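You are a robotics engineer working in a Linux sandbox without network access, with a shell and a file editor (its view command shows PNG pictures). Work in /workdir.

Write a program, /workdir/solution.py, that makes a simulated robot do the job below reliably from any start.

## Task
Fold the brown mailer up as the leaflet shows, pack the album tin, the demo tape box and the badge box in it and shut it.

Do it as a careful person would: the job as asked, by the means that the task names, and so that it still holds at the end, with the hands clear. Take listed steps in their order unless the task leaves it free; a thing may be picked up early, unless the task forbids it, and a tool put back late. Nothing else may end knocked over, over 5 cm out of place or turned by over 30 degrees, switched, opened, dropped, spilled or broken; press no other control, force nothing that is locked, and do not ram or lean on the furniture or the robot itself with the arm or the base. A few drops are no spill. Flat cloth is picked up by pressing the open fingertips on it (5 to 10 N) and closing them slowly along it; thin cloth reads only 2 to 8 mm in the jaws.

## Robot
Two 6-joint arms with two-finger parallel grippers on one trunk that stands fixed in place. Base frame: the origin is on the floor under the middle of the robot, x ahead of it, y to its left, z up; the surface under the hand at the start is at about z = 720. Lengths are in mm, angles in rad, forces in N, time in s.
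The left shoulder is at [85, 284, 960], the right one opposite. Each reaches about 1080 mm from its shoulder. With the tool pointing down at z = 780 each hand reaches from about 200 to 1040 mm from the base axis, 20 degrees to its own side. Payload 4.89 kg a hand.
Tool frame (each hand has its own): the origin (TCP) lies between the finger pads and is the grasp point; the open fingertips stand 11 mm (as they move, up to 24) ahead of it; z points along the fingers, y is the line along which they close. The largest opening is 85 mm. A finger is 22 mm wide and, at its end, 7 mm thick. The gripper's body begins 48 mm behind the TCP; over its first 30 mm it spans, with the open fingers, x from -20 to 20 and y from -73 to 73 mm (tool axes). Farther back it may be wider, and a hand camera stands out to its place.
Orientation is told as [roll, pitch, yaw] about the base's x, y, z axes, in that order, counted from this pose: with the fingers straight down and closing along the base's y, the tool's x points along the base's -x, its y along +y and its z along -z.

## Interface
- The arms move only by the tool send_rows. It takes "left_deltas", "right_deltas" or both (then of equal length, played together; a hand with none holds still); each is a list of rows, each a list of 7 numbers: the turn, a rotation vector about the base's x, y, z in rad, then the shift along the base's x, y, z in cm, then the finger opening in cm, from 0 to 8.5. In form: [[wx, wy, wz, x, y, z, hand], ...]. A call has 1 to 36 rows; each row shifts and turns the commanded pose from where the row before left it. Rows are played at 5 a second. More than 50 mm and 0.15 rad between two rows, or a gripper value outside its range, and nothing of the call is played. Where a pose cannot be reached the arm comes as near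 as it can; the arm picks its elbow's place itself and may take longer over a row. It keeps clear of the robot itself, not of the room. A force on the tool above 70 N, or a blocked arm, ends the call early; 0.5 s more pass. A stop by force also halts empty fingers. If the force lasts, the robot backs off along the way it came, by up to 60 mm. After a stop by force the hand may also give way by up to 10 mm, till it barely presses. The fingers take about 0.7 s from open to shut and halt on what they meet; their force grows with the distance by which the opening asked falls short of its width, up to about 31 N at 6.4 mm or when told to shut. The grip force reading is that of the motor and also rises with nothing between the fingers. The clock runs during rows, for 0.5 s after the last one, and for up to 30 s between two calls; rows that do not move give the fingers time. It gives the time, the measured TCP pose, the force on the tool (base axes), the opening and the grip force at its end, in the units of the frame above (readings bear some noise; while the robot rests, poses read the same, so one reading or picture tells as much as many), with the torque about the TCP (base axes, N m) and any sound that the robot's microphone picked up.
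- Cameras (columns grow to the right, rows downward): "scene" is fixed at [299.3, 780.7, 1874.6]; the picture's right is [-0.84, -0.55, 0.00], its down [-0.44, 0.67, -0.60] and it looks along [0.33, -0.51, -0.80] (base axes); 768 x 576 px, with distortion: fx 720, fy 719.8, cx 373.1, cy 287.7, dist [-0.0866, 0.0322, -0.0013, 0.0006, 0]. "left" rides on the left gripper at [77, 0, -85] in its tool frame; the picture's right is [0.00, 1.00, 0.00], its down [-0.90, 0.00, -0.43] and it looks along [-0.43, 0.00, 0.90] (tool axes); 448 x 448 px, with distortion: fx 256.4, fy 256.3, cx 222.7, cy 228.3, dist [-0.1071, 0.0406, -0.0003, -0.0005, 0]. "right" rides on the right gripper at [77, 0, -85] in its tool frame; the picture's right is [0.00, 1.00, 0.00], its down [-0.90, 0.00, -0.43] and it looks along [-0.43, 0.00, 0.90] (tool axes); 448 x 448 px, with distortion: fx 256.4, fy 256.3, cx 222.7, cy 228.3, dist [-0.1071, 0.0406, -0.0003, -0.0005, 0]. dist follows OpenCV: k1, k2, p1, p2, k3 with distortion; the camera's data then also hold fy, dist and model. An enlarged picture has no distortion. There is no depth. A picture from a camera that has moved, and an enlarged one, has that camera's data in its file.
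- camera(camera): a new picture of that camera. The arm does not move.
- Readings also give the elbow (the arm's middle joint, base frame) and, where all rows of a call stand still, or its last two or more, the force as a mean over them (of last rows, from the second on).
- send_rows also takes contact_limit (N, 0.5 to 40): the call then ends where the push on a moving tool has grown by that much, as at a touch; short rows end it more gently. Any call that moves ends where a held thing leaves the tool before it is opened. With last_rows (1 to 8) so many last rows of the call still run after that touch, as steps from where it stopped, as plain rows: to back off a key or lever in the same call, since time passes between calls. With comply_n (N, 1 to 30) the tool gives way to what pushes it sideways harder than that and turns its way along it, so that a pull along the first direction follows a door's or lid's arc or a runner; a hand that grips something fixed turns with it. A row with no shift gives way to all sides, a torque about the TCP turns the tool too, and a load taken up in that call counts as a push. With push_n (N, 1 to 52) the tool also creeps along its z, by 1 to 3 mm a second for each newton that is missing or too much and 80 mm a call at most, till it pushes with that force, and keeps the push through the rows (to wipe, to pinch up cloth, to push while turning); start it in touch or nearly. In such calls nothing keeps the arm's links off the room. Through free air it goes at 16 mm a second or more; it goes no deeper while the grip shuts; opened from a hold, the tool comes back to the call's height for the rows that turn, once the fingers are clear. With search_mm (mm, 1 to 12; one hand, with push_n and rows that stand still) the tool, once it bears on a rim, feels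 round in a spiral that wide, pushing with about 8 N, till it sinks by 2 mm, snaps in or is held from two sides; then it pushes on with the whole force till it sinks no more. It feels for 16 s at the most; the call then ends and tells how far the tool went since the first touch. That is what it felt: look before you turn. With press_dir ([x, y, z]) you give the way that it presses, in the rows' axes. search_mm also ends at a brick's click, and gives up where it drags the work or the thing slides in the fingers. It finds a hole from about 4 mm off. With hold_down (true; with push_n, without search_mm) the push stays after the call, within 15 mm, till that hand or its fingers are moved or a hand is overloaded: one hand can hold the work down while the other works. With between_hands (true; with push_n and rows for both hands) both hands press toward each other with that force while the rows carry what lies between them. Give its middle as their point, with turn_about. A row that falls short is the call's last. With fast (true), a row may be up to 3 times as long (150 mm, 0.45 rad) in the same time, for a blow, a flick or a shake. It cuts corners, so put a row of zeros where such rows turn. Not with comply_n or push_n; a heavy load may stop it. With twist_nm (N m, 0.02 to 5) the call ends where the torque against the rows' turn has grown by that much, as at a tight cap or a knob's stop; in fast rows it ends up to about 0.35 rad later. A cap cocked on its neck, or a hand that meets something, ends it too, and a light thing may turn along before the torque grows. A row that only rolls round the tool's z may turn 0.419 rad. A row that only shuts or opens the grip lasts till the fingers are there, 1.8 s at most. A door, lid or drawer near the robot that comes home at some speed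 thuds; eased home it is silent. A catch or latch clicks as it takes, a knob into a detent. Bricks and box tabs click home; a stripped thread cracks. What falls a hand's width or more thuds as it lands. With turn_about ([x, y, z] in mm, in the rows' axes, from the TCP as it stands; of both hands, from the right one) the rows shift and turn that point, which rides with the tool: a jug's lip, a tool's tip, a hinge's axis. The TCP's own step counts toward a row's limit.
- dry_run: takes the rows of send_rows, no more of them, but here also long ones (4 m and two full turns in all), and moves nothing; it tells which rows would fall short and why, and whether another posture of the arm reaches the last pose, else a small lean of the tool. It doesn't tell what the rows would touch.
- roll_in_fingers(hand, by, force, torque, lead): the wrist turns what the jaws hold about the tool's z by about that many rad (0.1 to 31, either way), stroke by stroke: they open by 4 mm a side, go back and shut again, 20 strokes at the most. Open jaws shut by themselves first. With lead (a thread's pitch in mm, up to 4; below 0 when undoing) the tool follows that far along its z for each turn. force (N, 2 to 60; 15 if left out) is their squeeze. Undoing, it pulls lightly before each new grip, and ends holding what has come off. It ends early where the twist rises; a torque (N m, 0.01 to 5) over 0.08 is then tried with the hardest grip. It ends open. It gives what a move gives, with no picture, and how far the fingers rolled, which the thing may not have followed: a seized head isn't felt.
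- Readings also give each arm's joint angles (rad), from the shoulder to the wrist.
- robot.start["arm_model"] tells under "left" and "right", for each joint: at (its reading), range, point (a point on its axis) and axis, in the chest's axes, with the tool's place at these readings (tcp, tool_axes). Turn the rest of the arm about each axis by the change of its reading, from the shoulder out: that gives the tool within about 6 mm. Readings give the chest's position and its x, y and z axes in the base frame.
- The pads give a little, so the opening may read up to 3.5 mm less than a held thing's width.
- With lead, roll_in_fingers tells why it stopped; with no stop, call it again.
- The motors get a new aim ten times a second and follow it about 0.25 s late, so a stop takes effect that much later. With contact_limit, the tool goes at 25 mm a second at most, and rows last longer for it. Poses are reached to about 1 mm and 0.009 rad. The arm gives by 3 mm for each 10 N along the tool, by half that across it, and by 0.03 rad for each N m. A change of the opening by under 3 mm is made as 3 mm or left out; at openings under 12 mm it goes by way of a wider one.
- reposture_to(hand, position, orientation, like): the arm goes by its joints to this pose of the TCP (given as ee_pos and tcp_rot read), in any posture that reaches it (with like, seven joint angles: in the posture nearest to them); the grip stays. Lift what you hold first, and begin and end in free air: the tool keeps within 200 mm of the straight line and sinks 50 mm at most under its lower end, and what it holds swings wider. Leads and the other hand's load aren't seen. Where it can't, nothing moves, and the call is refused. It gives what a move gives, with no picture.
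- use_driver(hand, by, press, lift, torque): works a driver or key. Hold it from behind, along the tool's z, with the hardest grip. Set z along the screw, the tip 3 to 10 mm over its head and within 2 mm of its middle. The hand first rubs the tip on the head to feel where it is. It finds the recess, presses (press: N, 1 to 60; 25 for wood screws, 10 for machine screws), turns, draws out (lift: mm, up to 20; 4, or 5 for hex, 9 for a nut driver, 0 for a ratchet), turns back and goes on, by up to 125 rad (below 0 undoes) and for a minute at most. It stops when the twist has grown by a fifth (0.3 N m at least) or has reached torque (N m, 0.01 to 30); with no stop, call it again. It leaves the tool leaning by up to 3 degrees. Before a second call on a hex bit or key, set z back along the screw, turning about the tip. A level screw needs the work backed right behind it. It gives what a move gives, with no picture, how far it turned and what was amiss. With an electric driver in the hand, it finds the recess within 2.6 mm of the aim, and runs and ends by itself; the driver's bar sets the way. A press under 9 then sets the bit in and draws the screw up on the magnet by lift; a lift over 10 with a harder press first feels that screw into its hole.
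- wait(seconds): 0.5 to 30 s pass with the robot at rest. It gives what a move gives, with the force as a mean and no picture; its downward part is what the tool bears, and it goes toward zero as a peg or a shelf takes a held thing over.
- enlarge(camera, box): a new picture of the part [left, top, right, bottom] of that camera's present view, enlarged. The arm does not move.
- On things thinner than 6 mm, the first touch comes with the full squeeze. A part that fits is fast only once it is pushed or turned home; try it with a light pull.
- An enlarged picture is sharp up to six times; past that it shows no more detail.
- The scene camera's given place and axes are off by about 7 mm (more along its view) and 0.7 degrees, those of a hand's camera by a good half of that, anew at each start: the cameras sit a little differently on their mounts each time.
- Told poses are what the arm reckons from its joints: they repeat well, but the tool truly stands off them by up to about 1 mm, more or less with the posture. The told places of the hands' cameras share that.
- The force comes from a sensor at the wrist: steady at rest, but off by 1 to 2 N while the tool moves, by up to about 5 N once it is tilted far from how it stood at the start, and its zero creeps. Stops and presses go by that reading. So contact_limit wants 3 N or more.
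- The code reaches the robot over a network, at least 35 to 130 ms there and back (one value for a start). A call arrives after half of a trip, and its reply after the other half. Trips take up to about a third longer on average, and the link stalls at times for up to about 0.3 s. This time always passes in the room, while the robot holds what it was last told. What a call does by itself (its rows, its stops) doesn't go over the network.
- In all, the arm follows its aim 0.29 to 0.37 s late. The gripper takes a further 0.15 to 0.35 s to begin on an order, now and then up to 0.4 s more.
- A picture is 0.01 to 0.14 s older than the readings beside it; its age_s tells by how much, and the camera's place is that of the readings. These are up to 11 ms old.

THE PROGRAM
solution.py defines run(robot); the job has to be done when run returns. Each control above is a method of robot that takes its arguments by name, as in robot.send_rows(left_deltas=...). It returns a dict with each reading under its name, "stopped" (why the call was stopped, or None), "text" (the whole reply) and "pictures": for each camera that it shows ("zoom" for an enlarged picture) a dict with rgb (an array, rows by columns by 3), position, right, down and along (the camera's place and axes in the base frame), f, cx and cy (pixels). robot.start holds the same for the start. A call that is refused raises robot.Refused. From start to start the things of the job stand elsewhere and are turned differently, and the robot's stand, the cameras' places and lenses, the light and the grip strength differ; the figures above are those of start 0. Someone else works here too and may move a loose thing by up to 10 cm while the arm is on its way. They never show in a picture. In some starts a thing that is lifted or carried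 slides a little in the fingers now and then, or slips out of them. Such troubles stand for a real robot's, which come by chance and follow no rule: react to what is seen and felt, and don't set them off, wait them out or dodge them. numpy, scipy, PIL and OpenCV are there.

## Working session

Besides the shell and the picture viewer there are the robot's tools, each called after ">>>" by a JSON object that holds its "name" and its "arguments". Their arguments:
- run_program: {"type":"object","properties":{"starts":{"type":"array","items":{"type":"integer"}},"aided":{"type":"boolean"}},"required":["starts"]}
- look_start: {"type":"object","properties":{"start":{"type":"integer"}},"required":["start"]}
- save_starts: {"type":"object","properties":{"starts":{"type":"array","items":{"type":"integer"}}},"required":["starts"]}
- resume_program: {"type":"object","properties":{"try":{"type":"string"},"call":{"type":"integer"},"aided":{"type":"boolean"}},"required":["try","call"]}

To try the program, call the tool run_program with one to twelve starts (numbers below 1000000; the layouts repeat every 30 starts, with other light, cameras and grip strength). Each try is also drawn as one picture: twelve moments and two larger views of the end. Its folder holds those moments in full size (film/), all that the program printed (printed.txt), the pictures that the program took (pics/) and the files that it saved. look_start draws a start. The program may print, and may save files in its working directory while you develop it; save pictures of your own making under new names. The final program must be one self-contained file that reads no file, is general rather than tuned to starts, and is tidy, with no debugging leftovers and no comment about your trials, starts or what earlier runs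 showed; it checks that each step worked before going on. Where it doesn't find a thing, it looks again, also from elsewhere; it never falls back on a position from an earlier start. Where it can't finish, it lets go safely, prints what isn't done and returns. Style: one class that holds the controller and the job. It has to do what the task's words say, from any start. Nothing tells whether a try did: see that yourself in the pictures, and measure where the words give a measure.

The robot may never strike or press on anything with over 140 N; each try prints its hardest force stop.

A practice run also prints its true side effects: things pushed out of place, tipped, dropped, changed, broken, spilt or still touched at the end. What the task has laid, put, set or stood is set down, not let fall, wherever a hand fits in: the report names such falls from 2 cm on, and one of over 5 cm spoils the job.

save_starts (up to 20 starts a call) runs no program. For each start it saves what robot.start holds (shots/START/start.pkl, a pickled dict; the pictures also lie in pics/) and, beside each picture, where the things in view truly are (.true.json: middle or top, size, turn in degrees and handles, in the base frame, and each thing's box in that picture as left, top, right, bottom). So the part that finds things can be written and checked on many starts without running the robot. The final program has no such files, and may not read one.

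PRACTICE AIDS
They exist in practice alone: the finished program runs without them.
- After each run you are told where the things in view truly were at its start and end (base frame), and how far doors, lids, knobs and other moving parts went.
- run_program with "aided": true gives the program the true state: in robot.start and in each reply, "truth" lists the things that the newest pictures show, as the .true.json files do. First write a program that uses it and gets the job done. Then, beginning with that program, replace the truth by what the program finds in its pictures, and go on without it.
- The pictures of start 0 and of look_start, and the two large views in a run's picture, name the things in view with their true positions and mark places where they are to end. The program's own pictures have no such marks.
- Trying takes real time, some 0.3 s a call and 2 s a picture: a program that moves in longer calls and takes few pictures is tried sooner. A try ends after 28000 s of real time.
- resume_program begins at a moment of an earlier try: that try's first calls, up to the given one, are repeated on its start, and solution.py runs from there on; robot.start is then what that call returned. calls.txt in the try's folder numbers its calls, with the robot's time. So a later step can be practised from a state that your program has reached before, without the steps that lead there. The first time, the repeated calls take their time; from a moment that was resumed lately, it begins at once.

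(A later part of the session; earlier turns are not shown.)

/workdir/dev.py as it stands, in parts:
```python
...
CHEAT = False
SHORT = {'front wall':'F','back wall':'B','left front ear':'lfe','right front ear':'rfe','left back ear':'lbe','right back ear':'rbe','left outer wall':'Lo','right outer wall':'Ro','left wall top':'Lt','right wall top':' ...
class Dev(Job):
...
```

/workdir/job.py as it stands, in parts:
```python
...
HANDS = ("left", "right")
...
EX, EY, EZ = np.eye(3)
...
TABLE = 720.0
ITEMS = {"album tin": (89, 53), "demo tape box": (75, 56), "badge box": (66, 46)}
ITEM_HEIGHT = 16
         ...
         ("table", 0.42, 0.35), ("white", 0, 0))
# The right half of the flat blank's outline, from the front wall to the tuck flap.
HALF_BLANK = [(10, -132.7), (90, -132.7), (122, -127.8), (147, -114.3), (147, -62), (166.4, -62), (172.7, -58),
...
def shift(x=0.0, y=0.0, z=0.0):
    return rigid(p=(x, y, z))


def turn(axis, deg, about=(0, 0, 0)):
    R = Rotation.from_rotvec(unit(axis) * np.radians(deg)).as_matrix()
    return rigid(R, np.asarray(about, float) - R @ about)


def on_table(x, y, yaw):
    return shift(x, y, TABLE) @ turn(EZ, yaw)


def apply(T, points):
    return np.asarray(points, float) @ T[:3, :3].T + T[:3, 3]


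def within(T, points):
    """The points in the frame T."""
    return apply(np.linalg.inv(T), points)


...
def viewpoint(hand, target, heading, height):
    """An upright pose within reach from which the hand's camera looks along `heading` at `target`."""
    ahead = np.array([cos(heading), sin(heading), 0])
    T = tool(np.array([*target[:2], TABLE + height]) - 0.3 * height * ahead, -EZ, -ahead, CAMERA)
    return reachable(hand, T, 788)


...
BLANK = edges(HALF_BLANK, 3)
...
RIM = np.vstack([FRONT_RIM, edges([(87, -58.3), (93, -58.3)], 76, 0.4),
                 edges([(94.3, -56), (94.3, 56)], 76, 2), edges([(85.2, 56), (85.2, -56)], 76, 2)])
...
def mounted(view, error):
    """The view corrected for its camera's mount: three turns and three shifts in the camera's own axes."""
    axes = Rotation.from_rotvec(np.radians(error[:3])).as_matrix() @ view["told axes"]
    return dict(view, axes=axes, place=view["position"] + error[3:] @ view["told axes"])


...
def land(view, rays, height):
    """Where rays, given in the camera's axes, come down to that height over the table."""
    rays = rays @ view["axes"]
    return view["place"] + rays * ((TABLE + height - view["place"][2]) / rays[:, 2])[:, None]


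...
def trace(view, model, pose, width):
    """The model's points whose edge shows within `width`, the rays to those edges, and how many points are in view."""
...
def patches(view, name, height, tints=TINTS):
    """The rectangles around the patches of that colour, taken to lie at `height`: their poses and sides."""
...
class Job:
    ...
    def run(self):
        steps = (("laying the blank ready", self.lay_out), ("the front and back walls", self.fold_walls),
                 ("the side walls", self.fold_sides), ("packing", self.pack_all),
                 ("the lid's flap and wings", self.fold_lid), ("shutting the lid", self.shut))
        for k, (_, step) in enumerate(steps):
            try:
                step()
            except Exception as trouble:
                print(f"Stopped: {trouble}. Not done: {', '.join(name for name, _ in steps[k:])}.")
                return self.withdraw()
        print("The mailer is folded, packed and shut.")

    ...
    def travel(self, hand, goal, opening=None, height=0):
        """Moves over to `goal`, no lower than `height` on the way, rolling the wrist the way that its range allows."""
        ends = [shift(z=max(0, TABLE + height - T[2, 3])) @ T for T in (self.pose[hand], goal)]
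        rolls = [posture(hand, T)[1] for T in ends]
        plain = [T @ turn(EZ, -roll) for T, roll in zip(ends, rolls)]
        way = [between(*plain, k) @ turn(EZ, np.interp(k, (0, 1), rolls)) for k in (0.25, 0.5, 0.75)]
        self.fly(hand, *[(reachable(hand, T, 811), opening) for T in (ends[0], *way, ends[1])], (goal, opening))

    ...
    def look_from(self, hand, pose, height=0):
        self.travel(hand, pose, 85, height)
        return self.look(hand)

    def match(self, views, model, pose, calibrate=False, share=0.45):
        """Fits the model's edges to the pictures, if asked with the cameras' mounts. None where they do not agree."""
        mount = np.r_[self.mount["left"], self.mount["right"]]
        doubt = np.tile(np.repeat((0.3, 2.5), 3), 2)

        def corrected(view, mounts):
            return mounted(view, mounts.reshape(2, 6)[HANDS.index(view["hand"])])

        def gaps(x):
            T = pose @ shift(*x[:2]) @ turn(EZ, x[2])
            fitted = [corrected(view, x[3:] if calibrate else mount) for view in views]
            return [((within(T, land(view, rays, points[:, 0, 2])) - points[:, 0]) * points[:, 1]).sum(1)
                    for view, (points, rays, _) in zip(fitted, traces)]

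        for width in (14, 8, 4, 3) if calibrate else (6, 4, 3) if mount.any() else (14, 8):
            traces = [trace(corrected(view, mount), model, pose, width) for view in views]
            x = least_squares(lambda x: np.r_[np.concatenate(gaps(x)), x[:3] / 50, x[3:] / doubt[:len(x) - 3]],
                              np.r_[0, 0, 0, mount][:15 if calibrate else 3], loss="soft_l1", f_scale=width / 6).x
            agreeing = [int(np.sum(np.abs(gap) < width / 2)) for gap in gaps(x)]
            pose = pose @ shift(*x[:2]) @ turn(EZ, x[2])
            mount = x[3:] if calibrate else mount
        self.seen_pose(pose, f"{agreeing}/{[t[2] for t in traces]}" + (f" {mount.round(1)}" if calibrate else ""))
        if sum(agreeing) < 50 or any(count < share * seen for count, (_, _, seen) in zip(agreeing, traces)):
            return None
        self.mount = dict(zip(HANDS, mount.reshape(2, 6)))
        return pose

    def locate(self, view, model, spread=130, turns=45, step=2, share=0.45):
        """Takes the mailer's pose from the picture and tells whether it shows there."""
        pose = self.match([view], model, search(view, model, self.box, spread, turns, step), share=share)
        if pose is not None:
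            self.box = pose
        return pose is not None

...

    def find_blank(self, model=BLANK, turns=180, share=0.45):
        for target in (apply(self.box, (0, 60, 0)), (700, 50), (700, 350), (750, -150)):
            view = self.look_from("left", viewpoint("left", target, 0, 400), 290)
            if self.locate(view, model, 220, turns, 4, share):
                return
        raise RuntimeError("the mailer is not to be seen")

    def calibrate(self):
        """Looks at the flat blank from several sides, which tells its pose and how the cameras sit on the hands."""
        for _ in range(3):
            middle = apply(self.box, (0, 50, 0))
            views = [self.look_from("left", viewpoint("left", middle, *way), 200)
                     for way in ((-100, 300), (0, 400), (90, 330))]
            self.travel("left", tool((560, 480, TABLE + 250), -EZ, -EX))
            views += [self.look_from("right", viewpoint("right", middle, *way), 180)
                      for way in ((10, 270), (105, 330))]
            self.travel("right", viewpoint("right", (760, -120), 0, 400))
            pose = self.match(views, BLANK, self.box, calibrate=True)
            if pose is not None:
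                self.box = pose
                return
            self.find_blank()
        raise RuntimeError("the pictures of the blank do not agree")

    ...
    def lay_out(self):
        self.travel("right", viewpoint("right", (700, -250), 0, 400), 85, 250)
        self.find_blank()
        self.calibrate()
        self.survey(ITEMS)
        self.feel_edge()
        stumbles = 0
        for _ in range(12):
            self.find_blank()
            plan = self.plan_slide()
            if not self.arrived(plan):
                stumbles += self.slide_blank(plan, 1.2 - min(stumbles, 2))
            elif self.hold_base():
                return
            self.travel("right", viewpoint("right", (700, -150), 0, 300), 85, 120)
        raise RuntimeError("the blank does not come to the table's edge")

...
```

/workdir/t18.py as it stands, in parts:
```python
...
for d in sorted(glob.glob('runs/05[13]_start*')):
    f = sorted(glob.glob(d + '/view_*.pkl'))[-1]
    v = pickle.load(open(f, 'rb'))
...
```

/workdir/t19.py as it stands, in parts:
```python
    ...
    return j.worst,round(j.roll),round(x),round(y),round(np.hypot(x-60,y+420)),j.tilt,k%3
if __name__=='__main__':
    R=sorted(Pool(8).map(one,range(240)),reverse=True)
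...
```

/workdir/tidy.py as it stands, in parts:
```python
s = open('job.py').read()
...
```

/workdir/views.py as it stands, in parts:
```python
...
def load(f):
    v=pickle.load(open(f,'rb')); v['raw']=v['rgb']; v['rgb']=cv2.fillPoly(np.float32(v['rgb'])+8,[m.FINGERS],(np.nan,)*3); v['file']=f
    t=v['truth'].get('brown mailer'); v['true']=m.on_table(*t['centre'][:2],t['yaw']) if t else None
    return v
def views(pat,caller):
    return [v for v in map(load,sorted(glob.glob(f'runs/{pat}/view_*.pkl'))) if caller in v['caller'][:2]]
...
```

View /workdir/tmp/m.png

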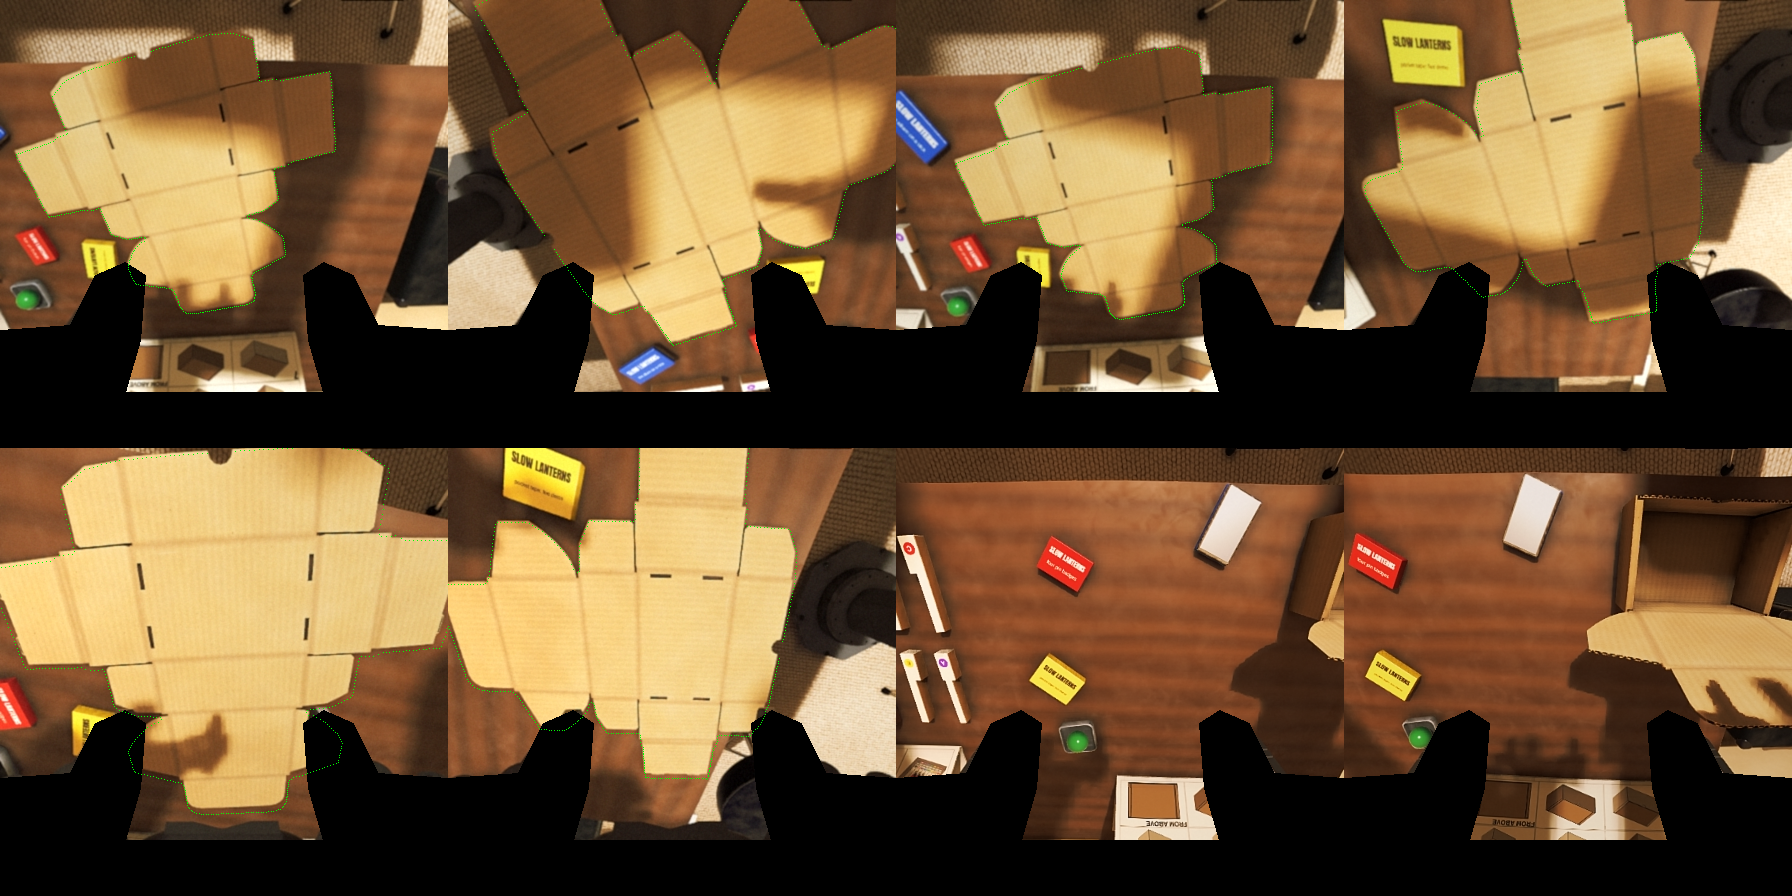

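```bash
cd /workdir && for d in runs/0{46,47,51,53,55}_start*; do echo -n "${d#runs/} "; grep -m1 -E "see #[0-9]+ .*\] \[ *-?[0-9]+\.[0-9 ]" $d/log.txt | sed -E 's/.*\]\/\[[^]]*\] //' | tr -s ' '; done; python3 - <<'E'
import pickle
v=pickle.load(open('runs/055_start62/view_005.pkl','rb')); print({k:v[k] for k in v if k not in('rgb','truth','box','axes','told axes')}); print(v['truth']['brown mailer'])
E
```

```text
046_start0 [ 0.3 -0.3 -0.4 -1.1 -0.8 1. 0.2 0. -1. 5.2 -2.4 3.4] err[-0.7,0.3] 1.3
046_start10 [ 0.4 0. -0.3 3.1 0.4 -1.6 0.3 -0.2 -0.3 4. -0.2 1. ] err[1.0,-0.7] 0.8
046_start11 [ 0.2 0.2 -0.3 3.5 1.3 0.6 0.4 0.2 0.1 -2.9 -1.1 -0.7] err[-1.5,-0.9] -0.0
046_start12 [ 0.2 0.2 -0.4 -3.8 -1.1 4.7 0.2 -0.4 -0.4 2.5 -5.1 -3.7] err[0.1,0.5] 0.8
046_start13 [ 0.1 0.7 -1.7 1.9 -2.5 -9.1 0. 0.2 -1.7 6.6 -3.4 3.5] err[-0.3,0.1] 1.1
046_start14 [ 0.2 -0.5 0.1 1. -2.4 3.2 0. -0.2 -0.6 3.6 -4.1 8.1] err[0.1,-0.8] 0.4
046_start15 [ 0.2 0.2 -0.8 -5.2 -1.9 2.3 0.4 0.1 -0.5 3.8 -1.3 1.8] err[0.5,1.1] 0.4
046_start16 [ 0.7 0. -0.1 2.3 -3.2 -5.7 0.7 0.6 -0.1 -2.8 -2.4 -2.1] err[-0.3,-0.5] 0.1
046_start17 [-0.1 -0.1 -0.1 -4.3 1. -6.4 0.6 0. -0.4 -1.5 3.3 13.7] err[-0.2,0.1] 0.2
046_start18 [-0. -0. -0.7 1.1 0.7 4.2 0.2 0.5 -0.1 1. 1.8 3.4] err[-0.6,0.2] 0.4
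046_start3 [ 0.4 0.2 -0.6 9. -1.2 -0.4 0.6 0.2 -0.3 1.4 1.3 -1.8] err[0.3,0.4] -0.1
046_start4 [-0. 0. -0.1 2. 1.2 6.2 0.5 -0.1 0. 1.4 -4.9 10. ] err[-0.2,-1.2] -0.0
047_start0 [ 0.3 -0.2 -0.5 -1.1 -1. 0.9 0.3 0. -1.1 5. -2.9 3.4] err[-0.7,0.3] 1.4
047_start12 [ 0.2 0.2 -0.3 -3.6 -1. 4.6 0.2 -0.4 -0.4 2.4 -5.1 -3.7] err[0.0,0.5] 0.7
047_start14 [ 0.2 -0.5 0.2 0.6 -2.4 3.3 -0. -0.2 -0.5 3.4 -4. 8.1] err[0.0,-0.9] 0.3
047_start15 [ 0.2 0.1 -0.7 -5.3 -2. 2.2 0.4 0.1 -0.4 3.1 -1.3 1.5] err[0.4,1.1] 0.3
047_start17 [-0.2 -0.1 -0.1 -4.8 1.3 -6.4 0.6 0. -0.4 -1.3 3.5 13.6] err[-0.1,0.2] 0.3
047_start18 [ 0. -0. -0.7 1. 0.3 4.2 0.2 0.5 -0.1 1.1 1.8 3.5] err[-0.7,0.3] 0.4
047_start19 [ 0.2 -0. -0.5 2.3 1. 5.3 0.3 0. -0.4 3.6 -4.9 3.4] err[1.3,0.5] 1.1
047_start7 [ 0.6 0.2 -0.3 1.6 3.2 -0.3 -0. -0.1 -0.1 4.3 4.3 -5.3] err[0.3,-0.0] 0.6
051_start1 [ 0.4 0.1 -0.6 -1.1 -3.4 -1.7 0.3 0.5 -0.2 0.2 -1. -3.4] err[-0.5,-0.5] 0.3
051_start12 [ 0.2 0.2 -0.3 -3.7 -1. 4.7 0.2 -0.4 -0.4 2.2 -5.1 -3.6] err[-0.0,0.5] 0.7
051_start15 [ 0.2 0. -0.4 -5.9 -2.3 2.3 0.4 -0. -0.1 2.7 -1.1 1.6] err[0.1,1.1] 0.0
051_start17 [-0.1 -0.1 -0.1 -4.7 1.1 -6.4 0.6 -0. -0.4 -1.7 3.4 13.5] err[-0.2,0.1] 0.2
051_start18 [ 0. 0. -0.8 1.4 0.3 4.2 0.2 0.4 -0.2 0.7 1.5 3.8] err[-0.8,0.2] 0.5
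051_start2 [ 0.1 -0.7 1. -1.6 -5.3 4.5 0.5 -0.3 0.9 2.7 1.2 -1.4] err[-0.8,0.7] -0.5
051_start33 [ 0. -0.1 -0.5 0.6 4.4 2.1 0.2 0.2 -0.2 1.6 0.5 8.5] err[1.1,-0.4] -0.2
051_start5 [ 0.3 0.6 -0.8 -4.3 -0.5 0.7 0.3 0.4 -0. 2.9 -2.8 -3.5] err[0.7,-0.3] 0.2
053_start34 [-0.1 -0. 0.1 1.9 -1. 2.2 1. -0.2 0.1 -0.5 0.5 0.8] err[-0.6,-0.7] 0.4
053_start36 [-0.1 0.3 -0.7 1.8 -2.2 6.6 0.6 0.4 -0.6 3.7 1.5 -5.1] err[-0.5,0.2] 1.0
053_start37 [ 0.1 -0.1 0.2 4.1 2.8 -4.8 0.3 0.3 -0.2 1.9 -1.3 -2. ] err[0.8,-0.4] 0.7
053_start38 [ 0.2 -0.1 -0.3 4.9 -1.3 2.2 0.1 -0.1 -0.1 -0.7 4. 0.3] err[0.2,0.3] 0.2
053_start39 [ 0.4 0.4 -0.7 3.6 -1.9 -2.4 0.4 0.3 -0.7 1.2 1.3 -4.1] err[0.2,-0.5] 0.6
053_start40 [ 0.6 -0. -0.2 2.7 -3.4 3.6 0.4 0.3 0.1 5.5 0.2 4.9] err[-0.9,0.1] 0.7
053_start41 [-0.2 0.1 0.6 -1.9 1.8 6.5 0.5 -0.4 0.3 0.1 2.7 2.7] err[-0.4,1.6] -0.5
053_start43 [ 0.2 0.2 -0.3 0.8 0.8 1.3 0.3 0.3 -0.8 2.5 2.7 -5.9] err[-1.1,-0.3] 0.5
053_start44 [ 0.2 -0.2 -0.4 -3.8 2.4 0. 0.8 -0. -0.3 2.1 1.4 -2.9] err[0.2,0.4] -0.0
053_start46 [ 0.8 0.1 -0.6 -0.1 -0.5 10.5 0.6 0.5 -0.2 -2.6 -4.7 1. ] err[0.9,-0.2] 0.5
055_start15 [ 0.2 0.2 -0.8 -4.8 -2.1 2.2 0.4 0.2 -0.5 3.7 -1.3 1.8] err[0.5,1.1] 0.5
055_start21 [-0.2 0.2 -1.6 1.2 -1.5 3.9 0.4 0.8 -0.9 6.9 -0.6 4.9] err[0.1,-1.9] 1.8
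055_start61 [ 0.2 0.6 -0.5 -1.7 -2.3 1.2 0.3 0.5 -0.8 2.4 -0.5 7.4] err[0.6,0.2] 0.6
055_start62 [ 0.5 0.5 -1.7 3.3 -0.8 0.4 0.5 1.1 -2.1 6. 3. -5. ] err[2.3,-0.4] 2.5
055_start63 [ 0.6 0.1 -0. 1.2 2.8 -1.6 0.3 0.4 -0. 1.4 0.5 -3.3] err[0.7,0.5] -0.2
055_start65 [ 0.4 -0.5 0.9 4.4 -2.8 -0.2 0.4 -0.8 0.6 -0.1 -1.6 -3. ] err[1.3,0.6] -1.2
055_start68 [ 0. 0.1 -0.1 0.1 -4.1 0.2 0.5 -0.2 0. 2.5 0.5 7.5] err[-0.3,-0.0] -0.2
055_start69 [ 0.3 0.2 -0.4 0. -2. 12.2 0.3 0.4 -0.9 1.8 0.5 -2.7] err[0.7,0.3] 0.7
055_start70 [ 0.1 -0.4 0.6 0.9 -2.2 1.3 0.3 -0.1 0.8 -0.3 -0.1 -0.4] err[-1.1,-0.4] 0.1
055_start73 [ 0.4 -0.3 -0.2 -0.8 -0.5 2.5 0.1 0.4 -1.2 3.6 6.1 7.7] err[-1.1,-0.1] 0.4
{'position': array([ 779.8,  221.4, 1020.6]), 'right': array([ 0.9845, -0.1753, -0.0036]), 'down': array([-0.1572, -0.8914,  0.4251]), 'along': array([-0.0778, -0.4179, -0.9052]), 'f': 256.4, 'cx': 222.7, 'cy': 228.3, 'fy': 256.3, 'dist': array([-0.1071,  0.0406, -0.0003, -0.0005,  0.    ]), 'model': 'radial', 'age_s': 0.041, 'hand': 'left', 'place': array([ 779.8,  221.4, 1020.6]), 'caller': ['look_from', 'calibrate', 'lay_out', 'run']}
{'name': 'brown mailer', 'centre': [718.0, 122.0, 721.0], 'size': [186.0, 123.0, 3.0], 'yaw': -77.0, 'tilt': 0, 'foot_top_z': [720.0, 723.0]}
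```

```bash
cd /workdir && cat > t20.py <<'E'
import sys,glob,numpy as np,views,job as m
from job import *
from multiprocessing import Pool
PARTS={'left inner wall':(-209,0),'right inner wall':(209,0),'lid':(0,194),'tuck flap':(0,287),'left wall top':(-169.5,0),'right wall top':(169.5,0),'left outer wall':(-130,0),'right outer wall':(130,0),'left lid wing':(-109.5,194),'right lid wing':(109.5,194),'front wall':(0,-97),'back wall':(0,97.5)}
def truth(v):
    t=v['truth']; T=v['true']; P=[(0,0)];Q=[t['brown mailer']['centre'][:2]]
    for k,p in PARTS.items():
        k='brown mailer '+k
        if k in t and np.linalg.norm(apply(T,(*p,0))[:2]-t[k]['centre'][:2])<5: P.append(p);Q.append(t[k]['centre'][:2])
    P=np.array(P)@(1,1j);Q=np.array(Q)@(1,1j)
    if len(P)<4: return T
    r=np.sum((Q-Q.mean())*np.conj(P-P.mean())); r/=abs(r); o=Q.mean()-r*P.mean()
    return on_table(o.real,o.imag,np.degrees(np.angle(r)))
def fit(views_,pose,w,bias=False,doubt=(0.3,2.5)):
    mount=np.zeros(12); doubt=np.tile(np.repeat(doubt,3),2); b=0
    def corrected(view,mounts): return mounted(view,mounts.reshape(2,6)[HANDS.index(view['hand'])])
    def gaps(x):
        T=pose@shift(*x[:2])@turn(EZ,x[2])
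        return [((within(T,land(corrected(v,x[3:15]),rays,p[:,0,2]))-p[:,0])*p[:,1]).sum(1)-(x[15] if bias else 0) for v,(p,rays,_) in zip(views_,traces)]
    for width in (14,8,4,3):
        traces=[trace(corrected(v,mount),BLANK,pose,width) for v in views_]
        f=width/6
        def res(x):
            g=np.concatenate(gaps(x)); g=np.sign(g)*f*np.sqrt(2*(np.sqrt(1+(g/f)**2)-1))
            return np.r_[g/w,x[:3]/50,x[3:15]/doubt,x[15]/2]
        x=least_squares(res,np.r_[0,0,0,mount,b]).x
        pose=pose@shift(*x[:2])@turn(EZ,x[2]); mount=x[3:15]; b=x[15]
    return pose,mount,b
class J(Job):
    def __init__(s,mount): s.mount=dict(zip(HANDS,mount.reshape(2,6)))
    def seen_pose(s,*a): pass
def err(P,T): d=np.linalg.inv(P)@T; return [d[0,3],d[1,3],np.degrees(np.arctan2(d[1,0],d[0,0]))]
CONF=eval(sys.argv[2]) if len(sys.argv)>2 else {}
def one(d):
    V=[views.load(f) for f in sorted(glob.glob(d+'/view_*.pkl'))[:22]]
    cal=[v for v in V if 'calibrate' in v['caller'][:2]][:5]; T=truth(cal[-1]); sur=[v for v in V if 'survey' in v['caller'][:2]][:1]
    hold=[v for v in V if v['caller'][0]=='hold_base'][-1:]; last=[v for v in V if 'find_blank' in v['caller'][:2] and 'lay_out' in v['caller']][-1:]
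    out={}
    for name,(extra,w,bias) in CONF.items():
        P,mo,b=fit(cal+[V[0]]*('f' in extra)+sur*('s' in extra),cal[0]['box'],w,bias); e=err(P,T)
        for v in last+hold if hold else []:
            Q=J(mo).match([v],BLANK,truth(v),share=0); e+=err(Q,truth(v))
        out[name]=(e+[np.nan]*6)[:9]+[b]
    return d,out
if __name__=='__main__':
    D=sorted(sum([glob.glob(f'runs/{r}_start*') for r in sys.argv[1].split(',')],[])); seen={}
    for d in D: seen[d.split('start')[1]]=d
    R=Pool(2).map(one,list(seen.values())); np.set_printoptions(precision=2,suppress=True,linewidth=150)
    for name in CONF:
        E=np.array([o[name] for _,o in R]); print(name,'\n mean',np.nanmean(E,0),'\n std ',np.nanstd(E,0),'\n max ',np.nanmax(np.abs(E),0))
E
export OMP_NUM_THREADS=1 OPENBLAS_NUM_THREADS=1; time python3 t20.py 046,047,051,053,055 "dict(now=('',.7,0),w4=('',4,0),w10=('',10,0),w4b=('',4,1),fs4=('fs',4,0),fs4b=('fs',4,1))"
```

```text
now 
 mean [ 0.15  0.03  0.36  0.26 -0.18  0.35 -0.59 -0.69  0.37  0.  ] 
 std  [0.68 0.64 0.48 0.88 0.67 0.48 0.65 1.9  0.47 0.  ] 
 max  [1.7  1.67 1.36 2.24 1.99 1.3  1.88 5.   1.39 0.  ]
w4 
 mean [-0.05  0.11  0.09  0.07 -0.07  0.07 -0.59  0.28  0.1   0.  ] 
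 std  [0.67 0.62 0.19 0.89 0.64 0.2  0.61 0.95 0.19 0.  ] 
 max  [1.26 1.48 0.54 1.58 1.91 0.58 1.9  2.78 0.56 0.  ]
w10 
 mean [-0.18  0.06  0.05 -0.02  0.02  0.04 -0.69  0.67  0.06  0.  ] 
 std  [0.73 0.64 0.2  0.95 0.73 0.24 0.86 1.56 0.21 0.  ] 
 max  [1.66 1.41 0.54 1.91 2.05 0.62 2.29 6.21 0.6  0.  ]
w4b 
 mean [-0.04  0.11  0.08  0.05 -0.25  0.07 -0.37  0.14  0.09 -0.46] 
 std  [0.67 0.61 0.19 0.92 0.64 0.19 0.63 0.97 0.19 0.24] 
 max  [1.25 1.51 0.56 1.67 2.12 0.61 1.44 2.74 0.58 0.96]
fs4 
 mean [-0.21  0.14  0.    0.    0.02  0.   -0.37  0.62  0.01  0.  ] 
 std  [0.68 0.61 0.11 0.84 0.62 0.12 0.63 0.71 0.1  0.  ] 
 max  [1.35 1.55 0.38 1.63 1.82 0.42 1.71 1.86 0.34 0.  ]
fs4b 
 mean [-0.13  0.12  0.    0.02 -0.26  0.   -0.28  0.41  0.01 -0.58] 
 std  [0.69 0.6  0.1  0.87 0.61 0.11 0.63 0.71 0.11 0.18] 
 max  [1.28 1.57 0.37 1.59 2.08 0.42 1.45 1.6  0.37 1.01]
real	1m10.659s
user	2m8.412s
sys	0m1.463s
```

```bash
cd /workdir && cat > tidy.py <<'E'
s = open('job.py').read()
def rep(a, b):
    global s
    assert s.count(a) == 1, (s.count(a), a)
    s = s.replace(a, b)
rep('''        for width in (14, 8, 4, 3) if calibrate else (6, 4, 3) if mount.any() else (14, 8):
            traces = [trace(corrected(view, mount), model, pose, width) for view in views]
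            x = least_squares(lambda x: np.r_[np.concatenate(gaps(x)), x[:3] / 50, x[3:] / doubt[:len(x) - 3]],
                              np.r_[0, 0, 0, mount][:15 if calibrate else 3], loss="soft_l1", f_scale=width / 6).x
''', '''        def misfit(x):
            """A single edge point counts little, as their errors go together, and a stray one less."""
            softened = np.arcsinh(np.concatenate(gaps(x)) * 6 / width) * width / 6
            return np.r_[softened / 4, x[:3] / 200, x[3:] / doubt[:len(x) - 3]]

        for width in (14, 8, 4, 3) if calibrate else (6, 4, 3) if mount.any() else (14, 8):
            traces = [trace(corrected(view, mount), model, pose, width) for view in views]
            x = least_squares(misfit, np.r_[0, 0, 0, mount][:15 if calibrate else 3]).x
''')
rep('''            views = [self.look_from("left", viewpoint("left", middle, *way), 200)
                     for way in ((-100, 300), (0, 400), (90, 330))]
''', '''            views = [self.look_from("left", viewpoint("left", middle + y * EY, heading, height), 200)
                     for y, heading, height in ((0, -100, 300), (0, 0, 400), (0, 90, 330), (160, 0, 400))]
''')
rep('''            views += [self.look_from("right", viewpoint("right", middle, *way), 180)
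                      for way in ((10, 270), (105, 330))]
            self.travel("right", viewpoint("right", (760, -120), 0, 400))
''', '''            views += [self.look_from("right", viewpoint("right", middle + y * EY, heading, height), 180)
                      for y, heading, height in ((0, 10, 270), (0, 105, 330), (-280, 0, 400))]
''')
open('job.py', 'w').write(s)
E
python3 tidy.py; cat > t21.py <<'E'
"""replay all saved mailer views through Job.match / locate"""
import sys,glob,numpy as np,views,job as m
from job import *
from multiprocessing import Pool
sys.argv=sys.argv[:2]
from t20 import truth,err
class J(Job):
    def __init__(s): s.mount={h:np.zeros(6) for h in HANDS}
    def seen_pose(s,p,t): s.t=t
def one(d):
    V=[views.load(f) for f in sorted(glob.glob(d+'/view_*.pkl'))]; j=J(); out=[]
    cal=[v for v in V if 'calibrate' in v['caller'][:2]]; sur=[v for v in V if 'survey' in v['caller'][:2]][:1]
    cal=cal[:7] if len(cal)%7==0 else cal[:5]+V[:1]+sur
    P=j.match(cal,BLANK,cal[0]['box'],calibrate=True)
    if P is None: print(d,'cal failed',j.t); return []
    out.append(('cal',*err(P,truth(cal[0]))))
    for k,v in enumerate(V[8:],8):
        c=v['caller']; j.box=v['box']; v=mounted(v,j.mount[v['hand']])
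        if c[0]=='hold_base': P=j.match([v],BLANK,j.box,share=.3); kind='hold'
        elif c[1]=='find_blank' and c[2]=='lay_out': P=j.box if j.locate(v,BLANK,220,180,4) else None; P=None if P is None else j.box; kind='blank'
        elif c[1] in('find_box','tuck'): P=j.locate(v,RIM); P=j.box if P else None; kind='rim'
        elif 'slide_blank' in c and v['hand']=='right': P=j.match([V[k-1],v],BLANK,j.box,share=.3); kind='cage'
        else: continue
        if P is None: print(v['file'],kind,'none',j.t); continue
        e=err(P,truth(v) if kind!='rim' else v['true']); out.append((kind,*e))
        if np.abs(e[:2]).max()>3 or abs(e[2])>1.5: print(v['file'],kind,np.round(e,1),j.t)
    return out
if __name__=='__main__':
    D=sorted(sum([glob.glob(f'runs/{r}_start*') for r in sys.argv[1].split(',')],[])); seen={}
    for d in D: seen[d.split('start')[1]]=d
    R=sum(Pool(2).map(one,list(seen.values())),[]); np.set_printoptions(precision=2,suppress=True)
    for k in('cal','blank','cage','hold','rim'):
        E=np.array([r[1:] for r in R if r[0]==k]); print(k,len(E),E.mean(0),E.std(0),np.abs(E).max(0))
E
export OMP_NUM_THREADS=1 OPENBLAS_NUM_THREADS=1; time python3 t21.py 046,047,051,053,055
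```

```text
cal 36 [-0.23  0.27  0.02] [0.68 0.6  0.11] [1.38 1.6  0.23]
blank 51 [0.2  0.09 0.03] [0.84 0.58 0.1 ] [1.58 1.72 0.22]
cage 37 [-0.16  0.31  0.16] [0.57 0.68 0.13] [1.45 1.8  0.4 ]
hold 46 [-0.38  0.74  0.02] [0.59 0.73 0.09] [1.77 1.9  0.25]
rim 301 [ 0.08 -0.23  0.09] [0.84 0.73 0.26] [2.03 2.16 0.68]
real	3m21.136s
user	6m6.128s
sys	0m1.620s
```

```bash
cd /workdir && cat > t22.py <<'E'
import sys,glob,numpy as np,views,job as m
from job import *
from multiprocessing import Pool
def one(f):
    v=views.load(f); out=[]
    if v['hand']!='right' or not {'survey','pick'}&set(v['caller'][:2]): return None
    for pose,sides in patches(v,'white',14):
        eye=within(pose,v['place'])-14*EZ
        e=sides-ITEMS['album tin']-8*np.abs(eye[:2])/eye[2]
        if np.abs(e).max()<16: out.append((f[5:],pose[:2,3].round(),e.round(),v['caller'][:2]))
    return out
if __name__=='__main__':
    R=[r for r in Pool(2).map(one,sorted(glob.glob('runs/0[45]*/view_*.pkl')),8) if r is not None]; print(len(R))
    for r in sum(R,[]): print(*r)
E
export OMP_NUM_THREADS=1 OPENBLAS_NUM_THREADS=1; time python3 t22.py
```

```text
267
041_start1/view_024.pkl [ 629. -318.] [2. 6.] ['look_from', 'survey']
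041_start2/view_024.pkl [ 670. -173.] [6. 7.] ['look_from', 'survey']
041_start4/view_024.pkl [692. -99.] [6. 6.] ['look_from', 'survey']
041_start5/view_024.pkl [ 662. -115.] [5. 4.] ['look_from', 'survey']
042_start1/view_017.pkl [ 629. -319.] [2. 5.] ['look_from', 'survey']
042_start1/view_119.pkl [ 626. -323.] [2. 2.] ['pick', 'pack']
042_start1/view_138.pkl [ 933. -182.] [ -7. -16.] ['pick', 'pack']
042_start1/view_157.pkl [ 517. -211.] [-7. -5.] ['pick', 'pack']
042_start2/view_017.pkl [ 670. -172.] [5. 6.] ['look_from', 'survey']
042_start2/view_120.pkl [ 666. -172.] [-2.  4.] ['pick', 'pack']
042_start2/view_158.pkl [1005. -177.] [-11.  15.] ['pick', 'pack']
042_start4/view_017.pkl [ 904. -509.] [-15.  10.] ['look_from', 'survey']
042_start4/view_017.pkl [692. -99.] [6. 6.] ['look_from', 'survey']
042_start5/view_017.pkl [ 662. -115.] [4. 5.] ['look_from', 'survey']
042_start5/view_120.pkl [ 659. -118.] [0. 2.] ['pick', 'pack']
042_start5/view_139.pkl [1014.  -83.] [-15. -15.] ['pick', 'pack']
043_start10/view_017.pkl [ 598. -202.] [3. 2.] ['look_from', 'survey']
043_start10/view_117.pkl [ 595. -203.] [-2.  1.] ['pick', 'pack']
043_start10/view_145.pkl [453. -80.] [ 8. -1.] ['look_from', 'survey']
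043_start10/view_149.pkl [ 955. -362.] [ 2. 10.] ['look_from', 'survey']
043_start10/view_153.pkl [ 432. -193.] [-6.  3.] ['look_from', 'survey']
043_start10/view_153.pkl [ 384. -298.] [ -8. -16.] ['look_from', 'survey']
043_start10/view_155.pkl [598. 258.] [ 0. -2.] ['look_from', 'survey']
043_start10/view_157.pkl [597. 260.] [ 0. -3.] ['look_from', 'survey']
043_start4/view_017.pkl [ 908. -509.] [-15.   1.] ['look_from', 'survey']
043_start4/view_017.pkl [692. -99.] [6. 6.] ['look_from', 'survey']
043_start6/view_017.pkl [ 712. -147.] [6. 6.] ['look_from', 'survey']
043_start6/view_129.pkl [ 711. -151.] [3. 3.] ['pick', 'pack']
043_start7/view_017.pkl [ 906. -516.] [-10.  -1.] ['look_from', 'survey']
043_start7/view_017.pkl [655. -94.] [5. 6.] ['look_from', 'survey']
043_start7/view_117.pkl [654. -93.] [-1.  3.] ['pick', 'pack']
043_start8/view_017.pkl [752. -30.] [5. 7.] ['look_from', 'survey']
043_start8/view_117.pkl [748. -30.] [-1.  3.] ['pick', 'pack']
043_start9/view_017.pkl [685. -78.] [4. 6.] ['look_from', 'survey']
043_start9/view_130.pkl [682. -78.] [-2.  2.] ['pick', 'pack']
043_start9/view_168.pkl [ 498. -219.] [-2. 12.] ['pick', 'pack']
046_start0/view_017.pkl [641. -83.] [5. 8.] ['look_from', 'survey']
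046_start0/view_118.pkl [638. -85.] [-1.  3.] ['pick', 'pack']
046_start10/view_017.pkl [ 597. -202.] [3. 2.] ['look_from', 'survey']
046_start10/view_117.pkl [ 594. -203.] [-2.  1.] ['pick', 'pack']
046_start11/view_017.pkl [ 679. -106.] [5. 8.] ['look_from', 'survey']
046_start11/view_117.pkl [ 677. -107.] [-1.  3.] ['pick', 'pack']
046_start12/view_017.pkl [610. -70.] [5. 4.] ['look_from', 'survey']
046_start12/view_019.pkl [ 992. -341.] [-15.  10.] ['look_from', 'survey']
046_start12/view_019.pkl [610. -71.] [6. 6.] ['look_from', 'survey']
046_start12/view_019.pkl [ 903. -404.] [-9.  4.] ['look_from', 'survey']
046_start12/view_121.pkl [607. -74.] [3. 3.] ['pick', 'pack']
046_start13/view_017.pkl [ 687. -123.] [5. 6.] ['look_from', 'survey']
046_start13/view_119.pkl [ 685. -127.] [1. 2.] ['pick', 'pack']
046_start13/view_157.pkl [1133.   22.] [ 6. -7.] ['pick', 'pack']
046_start13/view_170.pkl [574. -23.] [  5. -13.] ['pick', 'pack']
046_start14/view_017.pkl [ 768. -156.] [6. 7.] ['look_from', 'survey']
046_start14/view_119.pkl [ 765. -156.] [1. 7.] ['pick', 'pack']
046_start14/view_157.pkl [1419. -116.] [11. 15.] ['pick', 'pack']
046_start15/view_017.pkl [1177. -295.] [ -7. -11.] ['look_from', 'survey']
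046_start15/view_019.pkl [ 898. -116.] [8. 8.] ['look_from', 'survey']
046_start15/view_019.pkl [493. 118.] [  2. -14.] ['look_from', 'survey']
046_start15/view_120.pkl [994. -85.] [-15.  14.] ['pick', 'pack']
046_start15/view_120.pkl [ 897. -113.] [0. 3.] ['pick', 'pack']
046_start16/view_017.pkl [ 906. -526.] [-0. -7.] ['look_from', 'survey']
046_start16/view_017.pkl [ 616. -203.] [4. 3.] ['look_from', 'survey']
046_start16/view_118.pkl [ 613. -203.] [-2.  1.] ['pick', 'pack']
046_start17/view_017.pkl [650.   3.] [4. 6.] ['look_from', 'survey']
046_start18/view_017.pkl [778. -90.] [4. 3.] ['look_from', 'survey']
046_start18/view_117.pkl [778. -88.] [-2.  2.] ['pick', 'pack']
046_start3/view_017.pkl [687. -97.] [5. 4.] ['look_from', 'survey']
046_start3/view_119.pkl [687. -96.] [-2.  2.] ['pick', 'pack']
046_start4/view_017.pkl [ 904. -509.] [-16.  11.] ['look_from', 'survey']
046_start4/view_017.pkl [692. -99.] [6. 6.] ['look_from', 'survey']
046_start4/view_128.pkl [ 691. -102.] [3. 3.] ['pick', 'pack']
047_start0/view_017.pkl [641. -83.] [5. 8.] ['look_from', 'survey']
047_start0/view_117.pkl [638. -85.] [-1.  3.] ['pick', 'pack']
047_start12/view_017.pkl [610. -70.] [5. 4.] ['look_from', 'survey']
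047_start12/view_019.pkl [610. -71.] [6. 6.] ['look_from', 'survey']
047_start12/view_019.pkl [ 903. -402.] [-12.   3.] ['look_from', 'survey']
047_start14/view_017.pkl [ 767. -156.] [6. 7.] ['look_from', 'survey']
047_start14/view_117.pkl [ 765. -156.] [1. 6.] ['pick', 'pack']
047_start14/view_127.pkl [ 720. -134.] [0. 3.] ['pick', 'pack']
047_start15/view_017.pkl [1178. -295.] [ -9. -13.] ['look_from', 'survey']
047_start15/view_017.pkl [1041. -550.] [  2. -14.] ['look_from', 'survey']
047_start17/view_017.pkl [650.   3.] [4. 7.] ['look_from', 'survey']
047_start18/view_017.pkl [778. -90.] [4. 3.] ['look_from', 'survey']
047_start19/view_017.pkl [703. -82.] [5. 7.] ['look_from', 'survey']
047_start19/view_019.pkl [703. -82.] [5. 9.] ['look_from', 'survey']
047_start19/view_121.pkl [701. -84.] [0. 3.] ['pick', 'pack']
047_start19/view_121.pkl [ 570. -122.] [ -7. -12.] ['pick', 'pack']
047_start7/view_017.pkl [ 904. -515.] [-11.  -1.] ['look_from', 'survey']
047_start7/view_017.pkl [655. -94.] [6. 7.] ['look_from', 'survey']
047_start7/view_119.pkl [654. -93.] [-1.  3.] ['pick', 'pack']
051_start1/view_017.pkl [ 629. -319.] [2. 5.] ['look_from', 'survey']
051_start1/view_139.pkl [ 626. -323.] [1. 2.] ['pick', 'pack']
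051_start1/view_161.pkl [ 933. -184.] [ -6. -14.] ['pick', 'pack']
051_start1/view_182.pkl [ 516. -212.] [-5. -8.] ['pick', 'pack']
051_start12/view_017.pkl [610. -70.] [5. 4.] ['look_from', 'survey']
051_start12/view_019.pkl [610. -71.] [6. 7.] ['look_from', 'survey']
051_start12/view_019.pkl [ 903. -403.] [-10.   4.] ['look_from', 'survey']
051_start12/view_126.pkl [608. -74.] [4. 2.] ['pick', 'pack']
051_start15/view_017.pkl [1176. -294.] [-12. -16.] ['look_from', 'survey']
051_start15/view_019.pkl [ 898. -115.] [8. 8.] ['look_from', 'survey']
051_start15/view_125.pkl [994. -85.] [-15.  14.] ['pick', 'pack']
051_start15/view_125.pkl [ 897. -113.] [0. 4.] ['pick', 'pack']
051_start15/view_169.pkl [1182.  222.] [-15.  -0.] ['pick', 'pack']
051_start17/view_017.pkl [650.   3.] [5. 7.] ['look_from', 'survey']
051_start17/view_122.pkl [647.   3.] [0. 2.] ['pick', 'pack']
051_start17/view_144.pkl [ 674. -285.] [  7. -11.] ['pick', 'pack']
051_start17/view_166.pkl [792. -54.] [-10. -14.] ['pick', 'pack']
051_start17/view_183.pkl [686. 215.] [ 1. -3.] ['look_from', 'survey']
051_start18/view_017.pkl [778. -90.] [4. 3.] ['look_from', 'survey']
051_start18/view_118.pkl [778. -88.] [-2.  2.] ['pick', 'pack']
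051_start2/view_017.pkl [ 670. -172.] [5. 6.] ['look_from', 'survey']
051_start33/view_017.pkl [688. -98.] [6. 5.] ['look_from', 'survey']
051_start33/view_122.pkl [687. -97.] [-1.  2.] ['pick', 'pack']
051_start5/view_017.pkl [ 662. -116.] [4. 5.] ['look_from', 'survey']
051_start5/view_133.pkl [ 659. -118.] [0. 2.] ['pick', 'pack']
053_start34/view_017.pkl [ 905. -513.] [-11.   1.] ['look_from', 'survey']
053_start34/view_017.pkl [693. -99.] [5. 5.] ['look_from', 'survey']
053_start34/view_146.pkl [ 692. -101.] [0. 2.] ['pick', 'pack']
053_start34/view_153.pkl [747. -97.] [-2. -0.] ['pick', 'pack']
053_start34/view_156.pkl [748. -97.] [-2.  2.] ['pick', 'pack']
053_start36/view_017.pkl [ 711. -147.] [5. 5.] ['look_from', 'survey']
053_start36/view_134.pkl [ 710. -148.] [-1.  2.] ['pick', 'pack']
053_start37/view_017.pkl [655. -94.] [5. 5.] ['look_from', 'survey']
053_start37/view_135.pkl [654. -93.] [-2.  2.] ['pick', 'pack']
053_start38/view_017.pkl [749. -31.] [4. 7.] ['look_from', 'survey']
053_start38/view_138.pkl [747. -31.] [-1.  3.] ['pick', 'pack']
053_start39/view_017.pkl [ 896. -520.] [-2.  7.] ['look_from', 'survey']
053_start39/view_017.pkl [685. -76.] [4. 5.] ['look_from', 'survey']
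053_start39/view_135.pkl [682. -76.] [-1.  2.] ['pick', 'pack']
053_start40/view_017.pkl [ 597. -203.] [4. 3.] ['look_from', 'survey']
053_start40/view_136.pkl [ 594. -203.] [-1.  2.] ['pick', 'pack']
053_start41/view_017.pkl [1040. -577.] [-10. -14.] ['look_from', 'survey']
053_start41/view_017.pkl [ 678. -106.] [5. 9.] ['look_from', 'survey']
053_start41/view_017.pkl [647. 155.] [-14.  -5.] ['look_from', 'survey']
053_start41/view_017.pkl [590.  58.] [-4.  9.] ['look_from', 'survey']
053_start41/view_135.pkl [ 676. -107.] [-1.  4.] ['pick', 'pack']
053_start43/view_017.pkl [ 688. -125.] [4. 6.] ['look_from', 'survey']
053_start43/view_136.pkl [ 686. -128.] [1. 2.] ['pick', 'pack']
053_start43/view_193.pkl [576. -32.] [  8. -15.] ['pick', 'pack']
053_start44/view_017.pkl [ 766. -155.] [5. 5.] ['look_from', 'survey']
053_start44/view_019.pkl [ 767. -155.] [4. 6.] ['look_from', 'survey']
053_start44/view_138.pkl [ 765. -157.] [-0.  2.] ['pick', 'pack']
053_start46/view_017.pkl [ 904. -523.] [-6. -1.] ['look_from', 'survey']
053_start46/view_017.pkl [ 615. -202.] [6. 4.] ['look_from', 'survey']
053_start46/view_134.pkl [ 613. -202.] [-1.  2.] ['pick', 'pack']
055_start15/view_017.pkl [1175. -296.] [ -8. -12.] ['look_from', 'survey']
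055_start15/view_017.pkl [ 897. -116.] [8. 9.] ['look_from', 'survey']
055_start15/view_153.pkl [ 897. -113.] [0. 4.] ['pick', 'pack']
055_start15/view_197.pkl [1174.  223.] [-9. -3.] ['pick', 'pack']
055_start21/view_017.pkl [ 676. -231.] [4. 3.] ['look_from', 'survey']
055_start21/view_135.pkl [ 677. -232.] [-2.  1.] ['pick', 'pack']
055_start61/view_017.pkl [ 627. -318.] [-0.  3.] ['look_from', 'survey']
055_start61/view_151.pkl [ 491. -271.] [ -3. -15.] ['pick', 'pack']
055_start61/view_151.pkl [ 626. -321.] [-3.  1.] ['pick', 'pack']
055_start61/view_178.pkl [605.  25.] [-4. -2.] ['look_from', 'survey']
055_start61/view_180.pkl [605.  25.] [-5. -1.] ['look_from', 'survey']
055_start61/view_184.pkl [609.  26.] [ 1. -2.] ['look_from', 'survey']
055_start61/view_188.pkl [ 941. -209.] [-14. -14.] ['look_from', 'survey']
055_start61/view_188.pkl [ 446. -195.] [  5. -11.] ['look_from', 'survey']
055_start61/view_190.pkl [602.  32.] [-7. -4.] ['look_from', 'survey']
055_start61/view_192.pkl [601.  32.] [-6. -4.] ['look_from', 'survey']
055_start61/view_192.pkl [494.  43.] [-5. -9.] ['look_from', 'survey']
055_start62/view_017.pkl [ 668. -169.] [5. 6.] ['look_from', 'survey']
055_start63/view_017.pkl [687. -97.] [7. 6.] ['look_from', 'survey']
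055_start63/view_140.pkl [687. -96.] [-1.  3.] ['pick', 'pack']
055_start65/view_017.pkl [ 662. -116.] [6. 7.] ['look_from', 'survey']
055_start65/view_137.pkl [ 659. -118.] [1. 3.] ['pick', 'pack']
055_start65/view_137.pkl [ 529. -151.] [-13.  -5.] ['pick', 'pack']
055_start68/view_017.pkl [749. -31.] [3. 6.] ['look_from', 'survey']
055_start68/view_135.pkl [747. -31.] [-2.  2.] ['pick', 'pack']
055_start69/view_019.pkl [ 898. -520.] [-4. -3.] ['look_from', 'survey']
055_start69/view_019.pkl [684. -75.] [4. 5.] ['look_from', 'survey']
055_start69/view_140.pkl [681. -76.] [-2.  2.] ['pick', 'pack']
055_start69/view_162.pkl [ 823. -227.] [-11.  -3.] ['pick', 'pack']
055_start70/view_017.pkl [ 599. -204.] [4. 3.] ['look_from', 'survey']
055_start70/view_135.pkl [ 595. -203.] [-1.  2.] ['pick', 'pack']
055_start73/view_017.pkl [ 688. -126.] [4. 5.] ['look_from', 'survey']
055_start73/view_135.pkl [ 686. -128.] [0. 2.] ['pick', 'pack']
055_start73/view_135.pkl [ 560. -152.] [ -6. -10.] ['pick', 'pack']
055_start73/view_157.pkl [ 877. -253.] [1. 8.] ['pick', 'pack']
055_start73/view_180.pkl [ 950. -471.] [-1.  1.] ['look_from', 'survey']
055_start73/view_219.pkl [1139.   24.] [ 5. -1.] ['pick', 'pack']
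055_start73/view_234.pkl [576. -42.] [  6. -14.] ['pick', 'pack']
real	0m13.627s
user	0m19.063s
sys	0m6.778s
```

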